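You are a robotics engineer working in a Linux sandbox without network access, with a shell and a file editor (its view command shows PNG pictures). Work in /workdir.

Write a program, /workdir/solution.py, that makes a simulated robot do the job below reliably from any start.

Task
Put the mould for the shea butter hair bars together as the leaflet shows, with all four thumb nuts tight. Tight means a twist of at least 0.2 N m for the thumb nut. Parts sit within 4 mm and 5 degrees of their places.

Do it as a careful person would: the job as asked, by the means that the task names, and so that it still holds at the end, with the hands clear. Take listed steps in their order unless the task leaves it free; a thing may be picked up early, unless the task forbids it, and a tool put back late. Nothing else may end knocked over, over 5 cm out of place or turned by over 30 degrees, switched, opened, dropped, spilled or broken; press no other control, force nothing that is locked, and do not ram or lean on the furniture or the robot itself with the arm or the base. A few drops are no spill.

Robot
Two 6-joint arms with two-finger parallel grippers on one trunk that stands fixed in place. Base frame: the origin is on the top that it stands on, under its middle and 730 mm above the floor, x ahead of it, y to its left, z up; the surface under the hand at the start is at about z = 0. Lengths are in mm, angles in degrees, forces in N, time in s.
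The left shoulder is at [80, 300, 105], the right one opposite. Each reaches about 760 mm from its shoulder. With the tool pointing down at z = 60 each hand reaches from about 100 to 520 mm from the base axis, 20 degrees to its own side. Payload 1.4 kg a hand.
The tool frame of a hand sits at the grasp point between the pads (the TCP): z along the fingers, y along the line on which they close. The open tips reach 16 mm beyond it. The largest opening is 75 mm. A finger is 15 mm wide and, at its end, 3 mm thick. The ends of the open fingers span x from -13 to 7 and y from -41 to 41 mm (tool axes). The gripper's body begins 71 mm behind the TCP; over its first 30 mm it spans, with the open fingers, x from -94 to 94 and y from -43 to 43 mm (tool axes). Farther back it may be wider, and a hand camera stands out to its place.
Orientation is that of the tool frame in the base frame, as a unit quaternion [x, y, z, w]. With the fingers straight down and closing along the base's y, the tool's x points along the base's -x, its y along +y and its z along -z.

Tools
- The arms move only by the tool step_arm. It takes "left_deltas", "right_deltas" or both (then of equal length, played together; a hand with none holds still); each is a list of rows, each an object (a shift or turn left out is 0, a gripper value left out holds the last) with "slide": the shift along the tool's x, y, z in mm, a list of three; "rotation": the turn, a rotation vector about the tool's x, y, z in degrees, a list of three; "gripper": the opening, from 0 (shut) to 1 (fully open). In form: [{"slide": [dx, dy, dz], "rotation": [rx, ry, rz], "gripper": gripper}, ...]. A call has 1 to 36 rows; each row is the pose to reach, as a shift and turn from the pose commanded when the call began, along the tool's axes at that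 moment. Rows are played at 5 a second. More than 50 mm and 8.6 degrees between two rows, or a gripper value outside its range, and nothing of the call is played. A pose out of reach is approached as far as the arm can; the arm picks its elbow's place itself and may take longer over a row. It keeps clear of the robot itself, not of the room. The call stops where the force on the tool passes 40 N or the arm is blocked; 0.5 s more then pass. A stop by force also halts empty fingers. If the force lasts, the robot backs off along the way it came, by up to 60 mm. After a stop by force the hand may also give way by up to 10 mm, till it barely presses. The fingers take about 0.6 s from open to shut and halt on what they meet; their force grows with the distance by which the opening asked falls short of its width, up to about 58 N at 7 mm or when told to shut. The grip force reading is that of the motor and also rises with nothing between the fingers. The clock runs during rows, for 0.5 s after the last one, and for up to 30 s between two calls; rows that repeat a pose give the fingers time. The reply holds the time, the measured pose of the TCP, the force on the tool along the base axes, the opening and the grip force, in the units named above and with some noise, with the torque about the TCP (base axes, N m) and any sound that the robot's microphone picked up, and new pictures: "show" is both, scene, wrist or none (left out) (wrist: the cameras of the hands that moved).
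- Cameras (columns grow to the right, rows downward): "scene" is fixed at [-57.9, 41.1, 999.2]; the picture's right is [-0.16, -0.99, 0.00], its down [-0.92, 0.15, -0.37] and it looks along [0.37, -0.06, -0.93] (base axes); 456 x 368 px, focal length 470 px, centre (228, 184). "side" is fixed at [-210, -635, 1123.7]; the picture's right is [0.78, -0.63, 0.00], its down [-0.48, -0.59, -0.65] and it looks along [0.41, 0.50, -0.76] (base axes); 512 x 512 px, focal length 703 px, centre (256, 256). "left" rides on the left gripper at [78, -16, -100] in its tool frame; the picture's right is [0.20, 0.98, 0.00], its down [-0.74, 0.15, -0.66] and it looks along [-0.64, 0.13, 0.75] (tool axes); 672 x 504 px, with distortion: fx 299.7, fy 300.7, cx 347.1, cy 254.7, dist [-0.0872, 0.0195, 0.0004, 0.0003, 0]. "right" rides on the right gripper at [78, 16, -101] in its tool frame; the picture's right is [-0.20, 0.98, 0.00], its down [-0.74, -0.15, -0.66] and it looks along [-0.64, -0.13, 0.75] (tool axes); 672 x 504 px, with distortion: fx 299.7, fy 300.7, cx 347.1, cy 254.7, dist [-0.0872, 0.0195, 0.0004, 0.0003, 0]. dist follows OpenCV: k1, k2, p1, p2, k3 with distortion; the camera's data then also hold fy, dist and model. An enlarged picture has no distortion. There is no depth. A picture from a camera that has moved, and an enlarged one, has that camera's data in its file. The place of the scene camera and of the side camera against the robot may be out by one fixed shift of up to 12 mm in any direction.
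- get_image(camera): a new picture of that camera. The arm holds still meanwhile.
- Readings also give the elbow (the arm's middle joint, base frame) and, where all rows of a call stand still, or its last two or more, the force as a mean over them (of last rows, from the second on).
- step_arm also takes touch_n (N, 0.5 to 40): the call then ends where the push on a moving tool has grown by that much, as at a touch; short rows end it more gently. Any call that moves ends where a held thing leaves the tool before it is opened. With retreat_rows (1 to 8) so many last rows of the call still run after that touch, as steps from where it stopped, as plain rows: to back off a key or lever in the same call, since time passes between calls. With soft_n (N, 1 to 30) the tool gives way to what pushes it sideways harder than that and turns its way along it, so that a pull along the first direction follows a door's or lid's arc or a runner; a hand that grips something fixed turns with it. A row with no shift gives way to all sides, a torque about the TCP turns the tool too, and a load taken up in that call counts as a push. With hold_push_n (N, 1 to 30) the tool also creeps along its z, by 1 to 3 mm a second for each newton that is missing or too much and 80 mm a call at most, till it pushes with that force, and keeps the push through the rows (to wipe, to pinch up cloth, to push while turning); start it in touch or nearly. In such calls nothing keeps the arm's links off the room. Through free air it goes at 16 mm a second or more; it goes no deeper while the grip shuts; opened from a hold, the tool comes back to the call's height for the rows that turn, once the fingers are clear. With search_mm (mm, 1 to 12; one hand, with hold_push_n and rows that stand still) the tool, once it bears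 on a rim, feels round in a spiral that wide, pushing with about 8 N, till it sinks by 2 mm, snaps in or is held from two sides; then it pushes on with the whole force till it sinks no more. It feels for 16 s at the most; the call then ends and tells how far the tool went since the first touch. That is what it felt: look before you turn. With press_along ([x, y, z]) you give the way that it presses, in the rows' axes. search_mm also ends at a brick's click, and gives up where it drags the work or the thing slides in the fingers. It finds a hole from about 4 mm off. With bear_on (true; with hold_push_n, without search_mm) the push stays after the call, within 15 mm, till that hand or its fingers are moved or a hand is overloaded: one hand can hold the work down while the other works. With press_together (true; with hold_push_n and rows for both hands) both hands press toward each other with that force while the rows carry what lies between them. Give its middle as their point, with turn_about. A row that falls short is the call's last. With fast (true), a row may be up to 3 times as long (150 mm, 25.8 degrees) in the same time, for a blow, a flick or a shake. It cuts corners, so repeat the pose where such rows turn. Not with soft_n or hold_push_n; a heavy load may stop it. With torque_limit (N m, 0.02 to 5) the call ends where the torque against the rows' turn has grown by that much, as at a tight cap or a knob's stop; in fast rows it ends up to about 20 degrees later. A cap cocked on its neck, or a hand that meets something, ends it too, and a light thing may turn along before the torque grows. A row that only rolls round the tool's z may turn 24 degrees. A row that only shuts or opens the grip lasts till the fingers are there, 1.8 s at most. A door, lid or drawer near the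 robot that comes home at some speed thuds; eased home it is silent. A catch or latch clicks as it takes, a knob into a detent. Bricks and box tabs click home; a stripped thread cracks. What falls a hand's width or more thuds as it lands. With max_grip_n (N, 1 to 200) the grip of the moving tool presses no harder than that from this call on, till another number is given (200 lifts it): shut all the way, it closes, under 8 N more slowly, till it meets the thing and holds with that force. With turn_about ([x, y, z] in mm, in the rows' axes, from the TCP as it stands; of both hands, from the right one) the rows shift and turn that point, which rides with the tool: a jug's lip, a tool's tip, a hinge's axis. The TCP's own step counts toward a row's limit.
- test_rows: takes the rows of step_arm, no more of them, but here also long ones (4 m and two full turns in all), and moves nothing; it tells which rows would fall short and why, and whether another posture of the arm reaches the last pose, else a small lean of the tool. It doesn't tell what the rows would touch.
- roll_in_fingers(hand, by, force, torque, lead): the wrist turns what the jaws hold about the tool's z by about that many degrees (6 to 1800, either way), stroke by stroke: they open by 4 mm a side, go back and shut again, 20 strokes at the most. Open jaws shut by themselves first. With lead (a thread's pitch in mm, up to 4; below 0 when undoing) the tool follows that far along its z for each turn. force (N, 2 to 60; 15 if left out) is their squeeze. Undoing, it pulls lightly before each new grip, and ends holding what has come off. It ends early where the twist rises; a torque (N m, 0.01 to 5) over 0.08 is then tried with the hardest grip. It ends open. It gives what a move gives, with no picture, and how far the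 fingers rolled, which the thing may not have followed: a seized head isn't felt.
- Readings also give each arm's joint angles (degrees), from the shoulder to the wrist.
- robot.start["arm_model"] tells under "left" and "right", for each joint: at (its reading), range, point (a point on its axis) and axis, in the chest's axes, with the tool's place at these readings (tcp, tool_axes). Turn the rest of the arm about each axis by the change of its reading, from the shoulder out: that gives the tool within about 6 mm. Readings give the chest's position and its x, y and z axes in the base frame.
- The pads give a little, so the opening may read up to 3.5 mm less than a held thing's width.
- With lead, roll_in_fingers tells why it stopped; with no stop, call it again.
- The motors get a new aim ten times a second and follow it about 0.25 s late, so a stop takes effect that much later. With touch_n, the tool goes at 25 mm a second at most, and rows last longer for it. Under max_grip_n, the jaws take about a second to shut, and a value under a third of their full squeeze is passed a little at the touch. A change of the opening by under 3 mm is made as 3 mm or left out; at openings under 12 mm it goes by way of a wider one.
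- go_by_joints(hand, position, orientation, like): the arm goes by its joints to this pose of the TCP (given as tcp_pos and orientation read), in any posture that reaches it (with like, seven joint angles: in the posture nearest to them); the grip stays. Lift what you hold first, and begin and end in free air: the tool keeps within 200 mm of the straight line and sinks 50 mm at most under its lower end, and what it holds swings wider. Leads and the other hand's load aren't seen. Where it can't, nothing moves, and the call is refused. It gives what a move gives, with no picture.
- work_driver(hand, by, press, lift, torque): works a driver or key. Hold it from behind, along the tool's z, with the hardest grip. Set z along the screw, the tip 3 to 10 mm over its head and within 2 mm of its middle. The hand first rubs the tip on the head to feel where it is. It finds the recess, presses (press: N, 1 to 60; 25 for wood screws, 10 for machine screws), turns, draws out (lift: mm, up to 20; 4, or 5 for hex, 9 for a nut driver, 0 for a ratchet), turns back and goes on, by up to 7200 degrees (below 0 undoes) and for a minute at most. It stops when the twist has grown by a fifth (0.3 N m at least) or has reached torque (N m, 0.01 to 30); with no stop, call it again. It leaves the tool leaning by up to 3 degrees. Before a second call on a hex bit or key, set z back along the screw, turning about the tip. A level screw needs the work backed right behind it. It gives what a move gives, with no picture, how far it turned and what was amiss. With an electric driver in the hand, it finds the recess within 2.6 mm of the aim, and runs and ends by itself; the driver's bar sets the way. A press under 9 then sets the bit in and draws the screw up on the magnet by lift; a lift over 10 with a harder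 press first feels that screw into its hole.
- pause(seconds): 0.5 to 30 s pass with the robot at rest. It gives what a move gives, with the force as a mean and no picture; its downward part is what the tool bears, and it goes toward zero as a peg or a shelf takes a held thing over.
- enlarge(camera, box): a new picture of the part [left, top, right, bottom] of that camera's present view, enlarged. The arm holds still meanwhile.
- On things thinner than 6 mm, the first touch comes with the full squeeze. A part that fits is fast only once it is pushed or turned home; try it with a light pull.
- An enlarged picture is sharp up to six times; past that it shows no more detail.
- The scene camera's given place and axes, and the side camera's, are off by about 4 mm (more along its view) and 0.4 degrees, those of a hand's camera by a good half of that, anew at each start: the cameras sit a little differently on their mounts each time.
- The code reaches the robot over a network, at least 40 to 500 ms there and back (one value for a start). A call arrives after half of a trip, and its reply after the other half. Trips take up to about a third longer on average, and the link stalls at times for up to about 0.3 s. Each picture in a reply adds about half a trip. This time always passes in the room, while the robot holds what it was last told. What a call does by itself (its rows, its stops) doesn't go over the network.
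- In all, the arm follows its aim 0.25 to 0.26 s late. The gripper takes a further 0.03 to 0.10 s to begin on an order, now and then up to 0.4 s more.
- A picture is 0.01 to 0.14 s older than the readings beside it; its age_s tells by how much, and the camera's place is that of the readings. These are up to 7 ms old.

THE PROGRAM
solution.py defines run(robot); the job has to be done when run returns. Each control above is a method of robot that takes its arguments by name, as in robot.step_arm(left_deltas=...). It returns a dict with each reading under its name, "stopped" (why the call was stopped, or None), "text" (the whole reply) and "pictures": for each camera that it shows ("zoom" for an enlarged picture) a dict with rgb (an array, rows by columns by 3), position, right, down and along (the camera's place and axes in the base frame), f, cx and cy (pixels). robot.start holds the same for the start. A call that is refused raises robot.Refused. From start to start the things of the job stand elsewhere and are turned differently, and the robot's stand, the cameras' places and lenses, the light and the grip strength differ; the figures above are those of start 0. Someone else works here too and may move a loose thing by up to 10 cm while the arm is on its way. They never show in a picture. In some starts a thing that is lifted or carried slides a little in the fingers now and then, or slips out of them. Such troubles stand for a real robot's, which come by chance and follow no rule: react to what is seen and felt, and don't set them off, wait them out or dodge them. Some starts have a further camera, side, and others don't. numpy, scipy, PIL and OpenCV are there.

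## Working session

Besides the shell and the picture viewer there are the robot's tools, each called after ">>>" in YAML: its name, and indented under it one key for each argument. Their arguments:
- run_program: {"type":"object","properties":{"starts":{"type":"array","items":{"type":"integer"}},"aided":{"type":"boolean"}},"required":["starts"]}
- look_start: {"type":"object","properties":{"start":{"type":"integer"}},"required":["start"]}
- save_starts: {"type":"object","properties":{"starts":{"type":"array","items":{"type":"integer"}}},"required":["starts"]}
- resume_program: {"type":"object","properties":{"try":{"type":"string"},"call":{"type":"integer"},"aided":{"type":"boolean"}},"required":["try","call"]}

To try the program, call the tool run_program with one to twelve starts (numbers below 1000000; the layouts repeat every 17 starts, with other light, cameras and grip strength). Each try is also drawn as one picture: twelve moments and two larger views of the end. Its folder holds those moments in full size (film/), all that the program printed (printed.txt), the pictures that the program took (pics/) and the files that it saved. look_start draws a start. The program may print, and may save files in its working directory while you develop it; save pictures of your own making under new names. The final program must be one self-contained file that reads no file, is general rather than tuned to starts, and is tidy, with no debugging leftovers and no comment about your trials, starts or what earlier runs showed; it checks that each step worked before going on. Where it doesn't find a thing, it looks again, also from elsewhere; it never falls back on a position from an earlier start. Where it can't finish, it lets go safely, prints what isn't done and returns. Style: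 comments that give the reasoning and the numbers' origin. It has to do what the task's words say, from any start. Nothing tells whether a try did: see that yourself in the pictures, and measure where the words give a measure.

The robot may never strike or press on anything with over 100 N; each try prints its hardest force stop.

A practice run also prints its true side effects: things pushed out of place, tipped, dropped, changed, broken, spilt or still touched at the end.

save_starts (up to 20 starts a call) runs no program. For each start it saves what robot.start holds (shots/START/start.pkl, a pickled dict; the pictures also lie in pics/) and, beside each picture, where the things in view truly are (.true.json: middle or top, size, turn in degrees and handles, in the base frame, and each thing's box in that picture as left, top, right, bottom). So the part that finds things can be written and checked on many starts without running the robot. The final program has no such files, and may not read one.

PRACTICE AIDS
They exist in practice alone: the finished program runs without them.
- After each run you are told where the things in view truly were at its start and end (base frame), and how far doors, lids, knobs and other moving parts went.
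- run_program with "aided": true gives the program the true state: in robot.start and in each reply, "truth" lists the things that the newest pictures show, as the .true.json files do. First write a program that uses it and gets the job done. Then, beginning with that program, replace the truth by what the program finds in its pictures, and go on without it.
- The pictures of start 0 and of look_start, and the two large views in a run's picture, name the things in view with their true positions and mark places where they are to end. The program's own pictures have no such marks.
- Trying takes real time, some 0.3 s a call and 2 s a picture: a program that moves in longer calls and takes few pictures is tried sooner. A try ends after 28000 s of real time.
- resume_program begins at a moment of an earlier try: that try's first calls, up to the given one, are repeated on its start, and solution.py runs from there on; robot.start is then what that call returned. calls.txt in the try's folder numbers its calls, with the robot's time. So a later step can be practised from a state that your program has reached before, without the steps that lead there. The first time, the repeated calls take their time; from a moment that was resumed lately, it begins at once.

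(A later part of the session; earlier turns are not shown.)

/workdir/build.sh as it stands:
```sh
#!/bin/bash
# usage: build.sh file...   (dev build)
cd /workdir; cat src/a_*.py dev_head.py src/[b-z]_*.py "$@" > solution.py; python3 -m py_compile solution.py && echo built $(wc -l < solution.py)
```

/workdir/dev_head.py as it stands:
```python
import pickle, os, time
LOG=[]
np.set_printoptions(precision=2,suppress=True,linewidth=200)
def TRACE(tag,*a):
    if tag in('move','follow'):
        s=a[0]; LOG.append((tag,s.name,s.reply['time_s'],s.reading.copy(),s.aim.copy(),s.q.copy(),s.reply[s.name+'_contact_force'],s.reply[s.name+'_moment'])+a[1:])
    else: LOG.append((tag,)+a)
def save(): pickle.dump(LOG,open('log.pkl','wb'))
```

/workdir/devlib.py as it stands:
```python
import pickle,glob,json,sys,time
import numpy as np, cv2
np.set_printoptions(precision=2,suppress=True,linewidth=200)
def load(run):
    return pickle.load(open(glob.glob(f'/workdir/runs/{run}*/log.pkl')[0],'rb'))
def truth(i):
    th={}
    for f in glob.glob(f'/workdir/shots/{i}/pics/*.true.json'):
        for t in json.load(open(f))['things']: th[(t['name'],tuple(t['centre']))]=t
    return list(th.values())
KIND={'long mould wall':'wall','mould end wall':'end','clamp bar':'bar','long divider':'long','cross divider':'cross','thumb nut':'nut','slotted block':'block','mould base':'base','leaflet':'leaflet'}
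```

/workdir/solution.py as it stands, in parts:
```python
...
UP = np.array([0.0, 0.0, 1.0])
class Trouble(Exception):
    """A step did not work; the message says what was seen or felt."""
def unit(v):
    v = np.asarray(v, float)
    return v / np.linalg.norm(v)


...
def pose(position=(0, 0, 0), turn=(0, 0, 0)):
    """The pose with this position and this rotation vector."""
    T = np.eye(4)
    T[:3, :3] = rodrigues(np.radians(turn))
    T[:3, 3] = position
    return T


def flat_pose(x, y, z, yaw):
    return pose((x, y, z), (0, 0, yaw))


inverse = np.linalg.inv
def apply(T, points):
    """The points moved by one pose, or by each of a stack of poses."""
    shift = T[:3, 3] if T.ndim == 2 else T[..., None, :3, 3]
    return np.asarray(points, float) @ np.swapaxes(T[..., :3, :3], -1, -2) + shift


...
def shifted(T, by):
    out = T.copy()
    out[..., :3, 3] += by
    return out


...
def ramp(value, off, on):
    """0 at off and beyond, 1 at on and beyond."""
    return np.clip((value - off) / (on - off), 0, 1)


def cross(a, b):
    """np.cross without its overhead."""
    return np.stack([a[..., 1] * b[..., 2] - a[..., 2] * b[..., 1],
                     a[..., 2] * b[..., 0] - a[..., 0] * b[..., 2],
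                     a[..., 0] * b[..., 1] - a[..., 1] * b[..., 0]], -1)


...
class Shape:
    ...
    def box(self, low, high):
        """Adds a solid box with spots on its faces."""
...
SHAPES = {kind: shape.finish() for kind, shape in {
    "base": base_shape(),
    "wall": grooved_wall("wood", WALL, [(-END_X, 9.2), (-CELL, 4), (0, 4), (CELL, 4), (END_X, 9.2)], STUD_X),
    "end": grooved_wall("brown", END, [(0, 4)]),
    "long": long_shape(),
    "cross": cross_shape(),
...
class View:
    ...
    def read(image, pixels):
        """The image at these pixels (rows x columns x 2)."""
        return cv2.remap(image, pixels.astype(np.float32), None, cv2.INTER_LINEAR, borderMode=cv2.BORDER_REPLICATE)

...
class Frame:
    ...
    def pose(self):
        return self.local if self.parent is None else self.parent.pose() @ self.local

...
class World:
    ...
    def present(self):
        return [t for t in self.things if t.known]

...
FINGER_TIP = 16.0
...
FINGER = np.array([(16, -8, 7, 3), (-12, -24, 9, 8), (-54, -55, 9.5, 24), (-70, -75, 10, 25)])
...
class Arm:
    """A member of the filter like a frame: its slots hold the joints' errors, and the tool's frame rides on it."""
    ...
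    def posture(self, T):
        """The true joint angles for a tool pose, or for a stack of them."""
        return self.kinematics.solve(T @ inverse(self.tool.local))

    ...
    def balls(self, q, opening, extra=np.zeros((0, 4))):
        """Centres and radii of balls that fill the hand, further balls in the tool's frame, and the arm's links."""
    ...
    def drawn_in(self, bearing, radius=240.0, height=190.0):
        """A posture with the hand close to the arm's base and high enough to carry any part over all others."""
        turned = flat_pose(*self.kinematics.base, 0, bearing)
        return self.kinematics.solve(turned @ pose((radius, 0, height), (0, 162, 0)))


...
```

```bash
cd /workdir && cat v/truth.txt | head -60; cat exp4.py; cat mont.py crop.py show.py; ls start0/pics
```

```text
== start 0 ['scene', 'right', 'left', 'side'] L [399.5, 291.4, 115.8] [-0.003, 1.0, -0.011, 0.001] R [400.5, -292.9, 122.5] [0.004, 1.0, 0.009, -0.002] chest [0.0, 0.0, 105.0]
   scene [-57.9  41.1 999.2] 469.5 Lbase [60.0, 300.0, -40.9] Rbase [60.0, -300.0, -40.9] wrist f 299.7 (504, 672, 3)
      clamp bar [133.0, -36.0, 7.0] [134.0, 28.0, 14.0] 103.0 0 []
      clamp bar [192.0, 126.0, 7.0] [134.0, 28.0, 14.0] -89.0 0 []
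      cross divider [262.0, -256.0, 35.0] [96.0, 3.0, 60.0] -114.0 0 []
      cross divider [295.0, -271.0, 35.0] [96.0, 3.0, 60.0] -114.0 0 []
      cross divider [328.0, -285.0, 35.0] [96.0, 3.0, 60.0] -114.0 0 []
      long divider [427.0, -329.0, 27.0] [166.0, 3.0, 44.0] -114.0 0 []
      long mould wall [338.0, 268.0, 23.0] [222.0, 20.0, 45.0] 92.0 0 []
      long mould wall [398.0, 288.0, 23.0] [222.0, 20.0, 45.0] 88.0 0 []
      mould end wall [361.0, -300.0, 28.0] [96.0, 8.0, 45.0] -114.0 0 []
      mould end wall [394.0, -314.0, 28.0] [96.0, 8.0, 45.0] -114.0 0 []
      slotted block [345.0, -293.0, 8.0] [212.0, 184.0, 16.0] -24.0 0 []
      thumb nut [92.0, 75.0, 8.0] [27.0, 27.0, 15.0] -82.0 0 []
      thumb nut [225.0, 357.0, 8.0] [27.0, 27.0, 15.0] 3.0 0 []
      thumb nut [244.0, 305.0, 8.0] [27.0, 27.0, 15.0] 145.0 0 []
      thumb nut [450.0, 322.0, 8.0] [27.0, 27.0, 15.0] -56.0 0 []
== start 1 ['scene', 'right', 'left', 'side'] L [401.0, 292.8, 115.7] [-0.004, 1.0, -0.008, 0.004] R [399.0, -292.9, 123.1] [0.004, 1.0, 0.01, -0.004] chest [-0.0, -0.1, 104.9]
   scene [  17.   183.6 1106.8] 416.1 Lbase [60.0, 300.0, -40.9] Rbase [60.0, -300.0, -40.9] wrist f 299.7 (504, 672, 3)
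      clamp bar [132.0, 143.0, 7.0] [134.0, 28.0, 14.0] 160.0 0 []
      clamp bar [242.0, 380.0, 7.0] [134.0, 28.0, 14.0] 37.0 0 []
      cross divider [144.0, -80.0, 35.0] [96.0, 3.0, 60.0] -99.0 0 []
      cross divider [180.0, -86.0, 35.0] [96.0, 3.0, 60.0] -99.0 0 []
      cross divider [216.0, -92.0, 35.0] [96.0, 3.0, 60.0] -99.0 0 []
      long divider [322.0, -109.0, 27.0] [166.0, 3.0, 44.0] -99.0 0 []
      long mould wall [436.0, 286.0, 23.0] [222.0, 20.0, 45.0] 97.0 0 []
      long mould wall [503.0, 545.0, 23.0] [222.0, 20.0, 45.0] 175.0 0 []
      mould end wall [251.0, -97.0, 28.0] [96.0, 8.0, 45.0] -99.0 0 []
      mould end wall [287.0, -103.0, 28.0] [96.0, 8.0, 45.0] -99.0 0 []
      thumb nut [141.0, 529.0, 8.0] [27.0, 27.0, 15.0] -178.0 0 []
      thumb nut [176.0, 237.0, 8.0] [27.0, 27.0, 15.0] 81.0 0 []
      thumb nut [280.0, 618.0, 8.0] [27.0, 27.0, 15.0] -147.0 0 []
      thumb nut [437.0, 481.0, 8.0] [27.0, 27.0, 15.0] 97.0 0 []
== start 2 ['scene', 'right', 'left', 'side'] L [399.7, 292.0, 114.8] [-0.003, 1.0, -0.01, 0.002] R [400.2, -292.4, 121.6] [0.004, 1.0, 0.009, -0.004] chest [0.0, 0.2, 105.1]
   scene [-208.3  284.9 1160.2] 404.4 Lbase [60.0, 300.0, -40.9] Rbase [60.0, -300.0, -40.9] wrist f 299.7 (504, 672, 3)
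      clamp bar [141.0, 522.0, 7.0] [134.0, 28.0, 14.0] 165.0 0 []
      clamp bar [192.0, 757.0, 7.0] [134.0, 28.0, 14.0] 161.0 0 []
      cross divider [149.0, 102.0, 35.0] [96.0, 3.0, 60.0] -92.0 0 []
      cross divider [185.0, 101.0, 35.0] [96.0, 3.0, 60.0] -92.0 0 []
      cross divider [221.0, 100.0, 35.0] [96.0, 3.0, 60.0] -92.0 0 []
      long divider [329.0, 97.0, 27.0] [166.0, 3.0, 44.0] -92.0 0 []
      long mould wall [185.0, 592.0, 23.0] [222.0, 20.0, 45.0] -1.0 0 []
      long mould wall [446.0, 715.0, 23.0] [222.0, 20.0, 45.0] 81.0 0 []
      mould end wall [257.0, 99.0, 28.0] [96.0, 8.0, 45.0] -92.0 0 []
      mould end wall [293.0, 98.0, 28.0] [96.0, 8.0, 45.0] -92.0 0 []
      thumb nut [16.0, 736.0, 8.0] [27.0, 27.0, 15.0] -3.0 0 []
      thumb nut [185.0, 391.0, 8.0] [27.0, 27.0, 15.0] -126.0 0 []
      thumb nut [296.0, 812.0, 8.0] [27.0, 27.0, 15.0] -65.0 0 []
      thumb nut [374.0, 693.0, 8.0] [27.0, 27.0, 15.0] 116.0 0 []
== start 3 ['scene', 'right', 'left', 'side'] L [399.1, 291.7, 115.4] [-0.003, 1.0, -0.011, 0.001] R [399.2, -293.0, 122.7] [0.002, 1.0, 0.008, -0.003] chest [-0.1, -0.1, 105.0]
   scene [ 250.9 -426.9 1358.4] 505.5 Lbase [60.0, 300.0, -40.9] Rbase [60.0, -300.0, -40.9] wrist f 299.7 (504, 672, 3)
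      clamp bar [121.0, -146.0, 7.0] [134.0, 28.0, 14.0] 167.0 0 []
      clamp bar [157.0, 83.0, 7.0] [134.0, 28.0, 14.0] 81.0 0 []
      cross divider [152.0, -368.0, 35.0] [96.0, 3.0, 60.0] -85.0 0 []
      cross divider [188.0, -365.0, 35.0] [96.0, 3.0, 60.0] -85.0 0 []
      cross divider [224.0, -361.0, 35.0] [96.0, 3.0, 60.0] -85.0 0 []
      leaflet [584.0, -223.0, 133.0] [420.0, 193.0, 265.0] -86.0 0 []
      long divider [332.0, -351.0, 27.0] [166.0, 3.0, 44.0] -85.0 0 []
      long mould wall [399.0, 153.0, 23.0] [222.0, 20.0, 45.0] -95.0 0 []
      long mould wall [469.0, 149.0, 23.0] [222.0, 20.0, 45.0] -84.0 0 []
def tiles(robot,cam,n=2):
    h,w=robot.start['pictures'][cam]['rgb'].shape[:2]
    ps=[[robot.enlarge(camera=cam,box=[j*w//n,i*h//n,(j+1)*w//n,(i+1)*h//n])['pictures']['zoom'] for j in range(n)] for i in range(n)]
    return {**ps[0][0],'rgb':np.vstack([np.hstack([p['rgb'] for p in row]) for row in ps])}
def run(robot):
  try:
    W=World(); A=[Arm(robot,W,h) for h in('left','right')]
    for a,s in zip(A,(1,-1)):
        a.regain(); b=a.q[0]*a.kinematics.signs[0]; mid=a.drawn_in(b); mid[5]=a.q[5]
        a.go([mid,a.drawn_in(s*140)])
    TRACE('scene',tiles(robot,'scene'),[a.reply for a in A])
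    for a,s in zip(A,(1,-1)): a.go([a.drawn_in(s*140,400)])
    TRACE('scene',tiles(robot,'scene'),[a.reply for a in A])
    a=A[0]; rng=np.random.default_rng(int(robot.start['left_tcp_pos'][0]*10)); a.go([a.drawn_in(140),a.drawn_in(20)])
    for k in range(6):
        T=flat_pose(60,300,0,rng.uniform(-30,60))@pose((rng.uniform(220,330),0,130))@pose(turn=(0,0,rng.uniform(-70,70)))@pose(turn=(0,180,0))
        a.go([a.posture(T)])
        for mode in rng.permutation(['direct','back','dither','kick']):
            d=np.r_[0,0,0,rng.uniform(-.6,.6,3)]; q0=a.q.copy(); q=q0+d; s=np.sign(d); z=np.zeros(6)
            if mode=='direct': a.play([a.aims_for(q,s)]*2+[a.aims_for(q,z)])
            if mode=='back': a.play([a.aims_for(q-1.0*s,-s)]*2+[a.aims_for(q-x*s,s) for x in(.7,.35,0,0)]+[a.aims_for(q,z)])
            if mode=='dither': a.play([a.aims_for(q,s*x*(-1)**i) for i,x in enumerate([1.7,1.5,1.35,1.2,1.1,1.0,.9,.8]) for _ in range(1)]+[a.aims_for(q,z)])
            if mode=='kick': a.play([a.aims_for(q,s*x*(-1)**i) for i,x in enumerate([1.5,1.3,1.15,1.0,.85]) for _ in range(2)]+[a.aims_for(q,z)])
            TRACE('nudge',str(mode),d,a.q-q0)
        q0=a.q.copy(); T0=a.tool.pose(); a.go([q0+[0,2,0,0,0,0]],5); TRACE('j2',a.q-q0,a.tool.pose()[:3,3]-T0[:3,3])
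    TRACE('trail',a.trail)
  finally: save()
import sys
from PIL import Image
def mont(files,out,cols=3,scale=1.0):
    ims=[Image.open(f).convert('RGB') if isinstance(f,str) else Image.fromarray(f) for f in files]
    ims=[i.resize((int(i.width*scale),int(i.height*scale)),Image.LANCZOS) for i in ims]
    W=max(i.width for i in ims);H=max(i.height for i in ims)
    rows=(len(ims)+cols-1)//cols
    m=Image.new('RGB',(W*cols,H*rows))
    for j,im in enumerate(ims): m.paste(im,((j%cols)*W,(j//cols)*H))
    m.save(out)
if __name__=='__main__':
    mont(sys.argv[4:],sys.argv[1],int(sys.argv[2]),float(sys.argv[3]))
import pickle,sys,glob
from mont import mont
import cv2,numpy as np
from PIL import Image
# usage: crop.py out cols size  run:idx:x:y:half | file:x:y:half
ims=[];C={}
for a in sys.argv[4:]:
    p=a.split(':')
    if len(p)==5:
        if p[0] not in C: C[p[0]]=[x for x in pickle.load(open(glob.glob(f'runs/{p[0]}*/log.pkl')[0],'rb')) if 'pic' in x]
        im=C[p[0]][int(p[1])]['pic']['rgb']
    else: im=np.array(Image.open(p[0]).convert('RGB'))
    x,y,h=map(int,p[-3:]); im=np.pad(im,((h,h),(h,h),(0,0)))[y:y+2*h,x:x+2*h]
    im=(255*(im/255.)**0.7).astype(np.uint8)
    ims.append(cv2.resize(im,(int(sys.argv[3]),)*2,interpolation=cv2.INTER_CUBIC))
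mont(ims,sys.argv[1],int(sys.argv[2]))
import pickle,sys,glob
from mont import mont
import cv2,numpy as np
L=pickle.load(open(glob.glob(f'runs/{sys.argv[1]}*/log.pkl')[0],'rb'))
P=[x for x in L if 'pic' in x]
if len(sys.argv)==2:
    print([(i,x['tag'],x['cam'][0]+('z' if x['box'] else '')) for i,x in enumerate(P)])
else:
    ims=[]
    for i in sys.argv[5:]:
        im=P[int(i)]['pic']['rgb'].copy(); cv2.putText(im,i+' '+P[int(i)]['tag'],(5,20),0,0.6,(255,255,255),1); ims.append(im)
    mont(ims,sys.argv[2],int(sys.argv[3]),float(sys.argv[4]))
000_left.json
000_left.png
000_right.json
000_right.png
000_scene.json
000_scene.png
000_side.json
000_side.png
```

View /workdir/v/a.png

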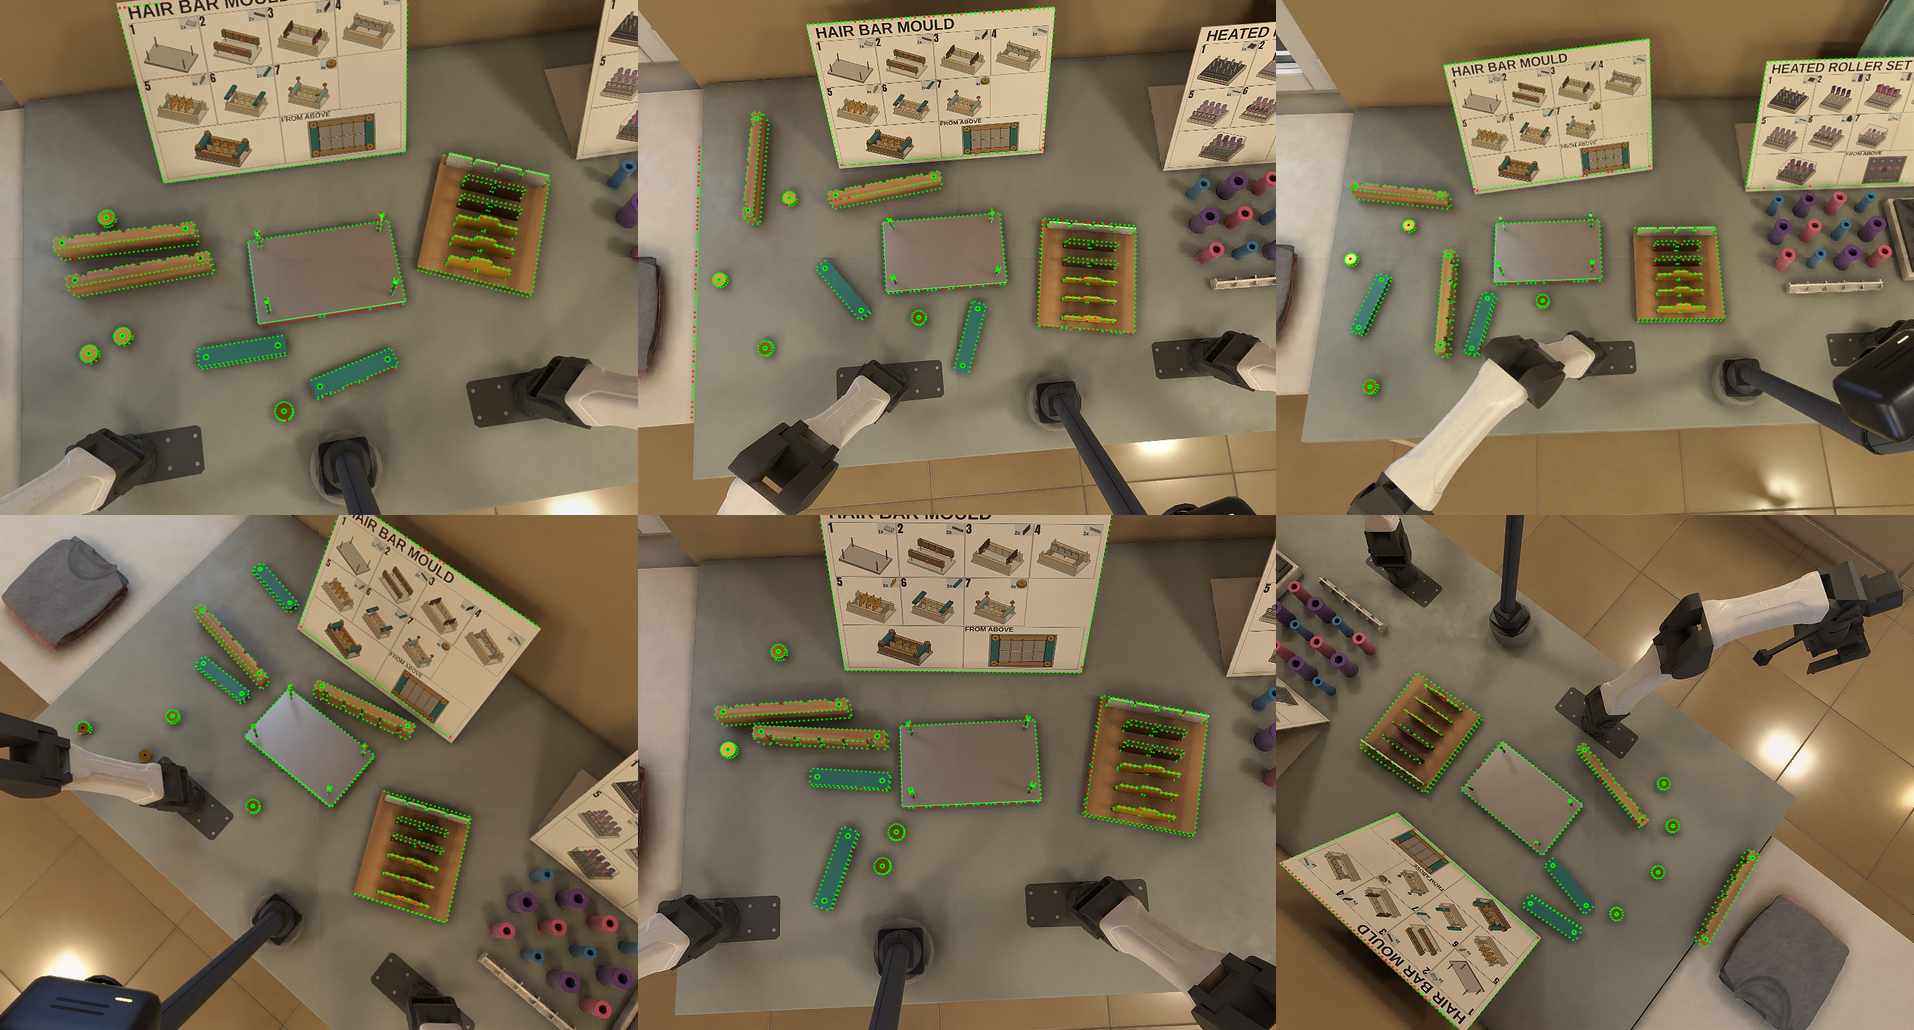

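```bash
cd /workdir && cat > src/g_plan.py <<'EOF'


# ----------------------------------------------------------------------------------------------
# Planning: which hand takes a part how, and by which way it goes.
# ----------------------------------------------------------------------------------------------
CARRY_HEIGHT = 108.0    # 20 mm above a nut that stands on its stud
CARRY_MARGIN = 18.0     # the arm cuts corners by about that much
# How high above a part's underside the fingertips stay. On the tab they clear the long divider.
TIP_HEIGHT = {"wall": 25.0, "end": 29.0, "long": 28.0, "cross": 47.0, "bar": 3.0, "nut": 3.0}


def grasps_for(kind):
    """Tool poses in a part's frame with a cost for each: across its thickness and from above, either way round,
    leaning along it or not. A nut is taken straight, since the wrist has to turn it about its own axis."""
    shape, out = SHAPES[kind], []
    yaws = range(0, 360, 15) if kind == "nut" else (0, 180)
    leans = [0] if kind == "nut" else range(-40, 41, 10)
    offsets = {"wall": (0, -20, 20, -40, 40), "long": (-20, 20), "bar": (0, -18, 18)}.get(kind, [0])
    for yaw, lean, offset in itertools.product(yaws, leans, offsets):
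        G = flat_pose(0, 0, 0, yaw) @ pose(turn=(0, 180 - lean, 0))
        tips = apply(G, [(x, 0, FINGER_TIP) for x in FINGER[0, 1:3]])
        G = shifted(G, (offset - tips[:, 0].mean(), 0, TIP_HEIGHT[kind] - tips[:, 2].min()))
        # A positive lean brings the hand's camera down, from where it judges distances less well.
        out.append((G, (lean / (18 if lean > 0 else 30)) ** 2 + (offset / shape.size[0] * 8) ** 2))
    return np.array([G for G, _ in out]), np.array([cost for _, cost in out])


GRASPS = {kind: grasps_for(kind) for kind in TIP_HEIGHT}


def hull_points(shape):
    """Points at most 20 mm apart on and in the boxes that a thing takes up."""
    return np.vstack([middle + np.array(list(itertools.product(*[np.linspace(-h, h, 2 + int(h / 10)) for h in half])))
                      for middle, half in shape.room])


class Room:
    """All that one arm has to keep clear of, as boxes."""

    def __init__(self, arm, without=()):
        self.arm, world = arm, arm.world
        boxes = [(pose((*arm.kinematics.base, 80)), (48, 48, 80)),    # its own shoulder
                 (pose((0, 0, 500)), (28, 28, 500))]                  # the camera's pole
        for other in world.arms:
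            x, y = other.kinematics.base
            boxes.append((pose((x, y - math.copysign(60, y), 0)), (38, 105, 6)))    # the plate that it stands on
            if other is not arm:
                boxes += [(pose(centre), (48, 48, 48)) for centre in [(x, y, 60), *other.balls(other.q, 0)[0][-13::2]]]
        boxes += [(thing.pose() @ pose(middle), half) for thing in world.present()
                  if thing not in without and thing is not arm.held for middle, half in thing.shape.room]
        backs = inverse(np.array([T for T, _ in boxes])).astype(np.float32)
        self.turns, self.shifts = backs[:, :3, :3].reshape(-1, 3).T, backs[:, :3, 3].ravel()
        self.halves = np.array([half for _, half in boxes], np.float32).ravel()
        self.load = np.zeros((0, 4))
        if arm.held:
            points = apply(arm.held.local, hull_points(arm.held.shape))
            self.load = np.c_[points, np.zeros(len(points))]

    def distances(self, points):
        """From each point to each box."""
        outside = np.maximum(np.abs(points.astype(np.float32) @ self.turns + self.shifts) - self.halves, 0) ** 2
        return np.sqrt(outside[..., 0::3] + outside[..., 1::3] + outside[..., 2::3])

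    def clearance(self, q, opening):
        """For each posture, the least gap between the arm with its load and any box, and its height over the table."""
        centres, radii = self.arm.balls(q, opening, self.load)
        distances = self.distances(centres)
        distances[..., -13:, 0] = np.inf    # the links start at the shoulder
        return (distances.min(-1) - radii).min(-1), (centres[..., 2] - radii).min(-1)

    def column(self, T, opening):
        """Postures straight above a tool pose, from low to high enough for carrying. Higher up the wrist cannot
        bend far enough to keep the tool upright, so it leans outward as little as it must."""
        arm, postures = self.arm, []
        across = unit(cross(T[:3, 3] - (*arm.kinematics.base, 0), UP))
        leaning = np.array([shifted(pose(turn=lean * across) @ shifted(T, -T[:3, 3]), T[:3, 3]) for lean in range(0, 60, 2)])
        for rise in range(15, 240, 15):
            options = arm.posture(shifted(leaning, rise * UP))
            leeway = arm.leeway(options)
            if leeway.max() < 2:
                break
            postures.append(options[np.argmax(leeway >= min(4, leeway.max()))])
            if self.clearance(postures[-1], opening)[1] > CARRY_HEIGHT:
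                break
        if not postures:
            raise Trouble(f"the {arm.name} arm has no room to rise there")
        return postures

    def way(self, goal, opening):
        """Postures that lead from where the arm is to the goal: straight by the joints, or else with the hand drawn in."""
        arm, ends = self.arm, np.array([self.arm.q, goal])
        wanted = min(CARRY_MARGIN, np.min(self.clearance(ends, opening)) - 1)
        bearings = ends[:, 0] * arm.kinematics.signs[0]
        ways = [[]]
        for radius, height in ((240, 190), (300, 250), (200, 260)):
            first, last = [np.r_[arm.drawn_in(b, radius, height)[:5], q[5]] for b, q in zip(bearings, ends)]
            ways += [[(first + last) / 2], [first], [last], [first, last]]
        best, best_gap = None, 4.0
        for vias in ways:
            path = np.array([ends[0], *vias, goal])
            samples = np.vstack([np.linspace(a, b, 2 + int(np.abs(b - a).max() / 2)) for a, b in zip(path, path[1:])])
            least = np.min(self.clearance(samples, opening))
            if least >= wanted:
                return list(path[1:])
            if least > best_gap:
                best, best_gap = list(path[1:]), least
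        if best is None:
            raise Trouble(f"the {arm.name} arm has no free way")
        return best

    def costs(self, kind, T, rise):
        """What each grasp costs on a part with this pose, if the hand has to stay straight for rise mm above it."""
        arm, tools = self.arm, T @ GRASPS[kind][0]
        postures = arm.posture(np.stack([tools, shifted(tools, rise * UP)], 1))
        leeway = arm.leeway(postures).min(1)
        costs, fit = np.full(len(tools), np.inf), leeway > 2
        if fit.any():
            gaps = self.clearance(postures[fit], SHAPES[kind].size[1] + 6)[0].min(1)
            reach = np.linalg.norm(T[:2, 3] - arm.kinematics.base)    # the joints' friction shows more at a long reach
            costs[fit] = np.where(gaps > 0.5, 6 * ramp(leeway[fit], 9, 2) ** 2 + 6 * ramp(gaps, 10, 0) ** 2, np.inf)
            costs += (reach / 400) ** 4
        return costs

    def opening_for(self, kind, T):
        """An opening that leaves the fingers as much room toward the part as toward its neighbours, 3 to 9 mm a side."""
        narrow = SHAPES[kind].size[1] + 6
        return max(14.0, narrow + float(np.clip(self.clearance(self.arm.posture(T), narrow)[0] - 3, 0, 12)))


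def pick_rise(kind):
    """From the grasp up to where the fingertips are 8 mm above the part."""
    return SHAPES[kind].size[2] - TIP_HEIGHT[kind] + 8


def all_costs(world, thing, poses, rise):
    """The costs of all grasps as an array over poses, arms and grasps."""
    rooms = [Room(arm, [thing]) for arm in world.arms]
    return np.array([[room.costs(thing.kind, T, rise) for room in rooms] for T in poses])
EOF
cat > t10.py <<'EOF'
from devlib import *
exec(open('solution.py').read())
class R: pass
for i in range(17):
    R.start=pickle.load(open(f'shots/{i}/start.pkl','rb'))
    tr=truth(i); names={t['name'] for t in tr}
    print(i,[(t['name'],t['centre'],t['yaw']) for t in tr if t['name'] in('mould base','leaflet')],len([t for t in tr if t['name'] in KIND]))
W=World(); a=Arm(R,W,'left')
for r in range(120,620,40):
    zs=np.arange(0,260,2.); T=np.array([pose((60+r,300,z),(0,180,0)) for z in zs]); T2=np.array([pose((60+r,300,z))@pose(turn=(0,0,90))@pose(turn=(0,180,0)) for z in zs])
    print(r,[(zs[l>3].min(),zs[l>3].max()) if (l>3).any() else None for l in (a.leeway(a.posture(T)),a.leeway(a.posture(T2)))])
EOF
./build.sh && python3 t10.py; ls runs/007_start0 runs/007_start0/pics | head -30; head -c 1500 runs/007_start0/calls.txt
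```

```text
built 1337
0 [] 15
1 [] 14
2 [] 14
3 [('leaflet', [584.0, -223.0, 133.0], -86.0)] 16
4 [] 14
5 [] 15
6 [] 15
7 [('leaflet', [581.0, -137.0, 133.0], -87.0)] 16
8 [] 15
9 [] 14
10 [('leaflet', [553.0, -93.0, 133.0], -88.0)] 16
11 [] 15
12 [] 14
13 [] 14
14 [] 15
15 [] 15
16 [] 14
120 [(np.float64(0.0), np.float64(144.0)), (np.float64(0.0), np.float64(126.0))]
160 [(np.float64(0.0), np.float64(158.0)), (np.float64(0.0), np.float64(146.0))]
200 [(np.float64(0.0), np.float64(166.0)), (np.float64(0.0), np.float64(158.0))]
240 [(np.float64(0.0), np.float64(166.0)), (np.float64(0.0), np.float64(166.0))]
280 [(np.float64(0.0), np.float64(160.0)), (np.float64(0.0), np.float64(166.0))]
320 [(np.float64(0.0), np.float64(148.0)), (np.float64(0.0), np.float64(160.0))]
360 [(np.float64(0.0), np.float64(130.0)), (np.float64(0.0), np.float64(150.0))]
400 [(np.float64(0.0), np.float64(100.0)), (np.float64(0.0), np.float64(130.0))]
440 [(np.float64(0.0), np.float64(56.0)), (np.float64(0.0), np.float64(102.0))]
480 [None, (np.float64(0.0), np.float64(58.0))]
520 [None, None]
560 [None, None]
600 [None, None]
runs/007_start0:
calls.txt
film
film.png
log.pkl
pics
printed.txt
solution.py

runs/007_start0/pics:
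000_left.json
000_left.png
000_right.json
000_right.png
000_scene.json
000_scene.png
000_side.json
000_side.png
007_zoom.json
007_zoom.png
008_zoom.json
008_zoom.png
009_zoom.json
009_zoom.png
010_zoom.json
010_zoom.png
014_zoom.json
014_zoom.png
015_zoom.json
015_zoom.png
1 1.1 s go_by_joints
2 9.1 s step_arm
3 10.1 s go_by_joints
4 18.2 s step_arm
5 18.4 s enlarge
6 18.9 s enlarge
7 19.4 s enlarge
8 19.8 s enlarge
9 23.4 s step_arm
10 26.6 s step_arm
11 26.9 s enlarge
12 27.3 s enlarge
13 27.8 s enlarge
14 28.2 s enlarge
15 35.6 s step_arm
16 40.0 s step_arm
17 43.0 s step_arm
18 45.6 s step_arm
19 47.8 s step_arm
20 49.2 s step_arm
21 51.6 s step_arm
22 55.2 s step_arm
23 57.5 s step_arm
24 60.1 s step_arm
25 63.1 s step_arm
26 64.5 s step_arm
27 66.9 s step_arm
28 69.5 s step_arm
29 70.9 s step_arm
30 73.2 s step_arm
31 75.8 s step_arm
32 78.8 s step_arm
33 81.2 s step_arm
34 86.0 s step_arm
35 88.6 s step_arm
36 90.0 s step_arm
37 93.0 s step_arm
38 95.2 s step_arm
39 97.7 s step_arm
40 100.1 s step_arm
41 103.1 s step_arm
42 105.7 s step_arm
43 107.9 s step_arm
44 109.3 s step_arm
45 111.7 s step_arm
46 113.9 s step_arm
47 116.5 s step_arm
48 117.9 s step_arm
49 121.0 s step_arm
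50 123.2 s step_arm
51 125.6 s step_arm
```

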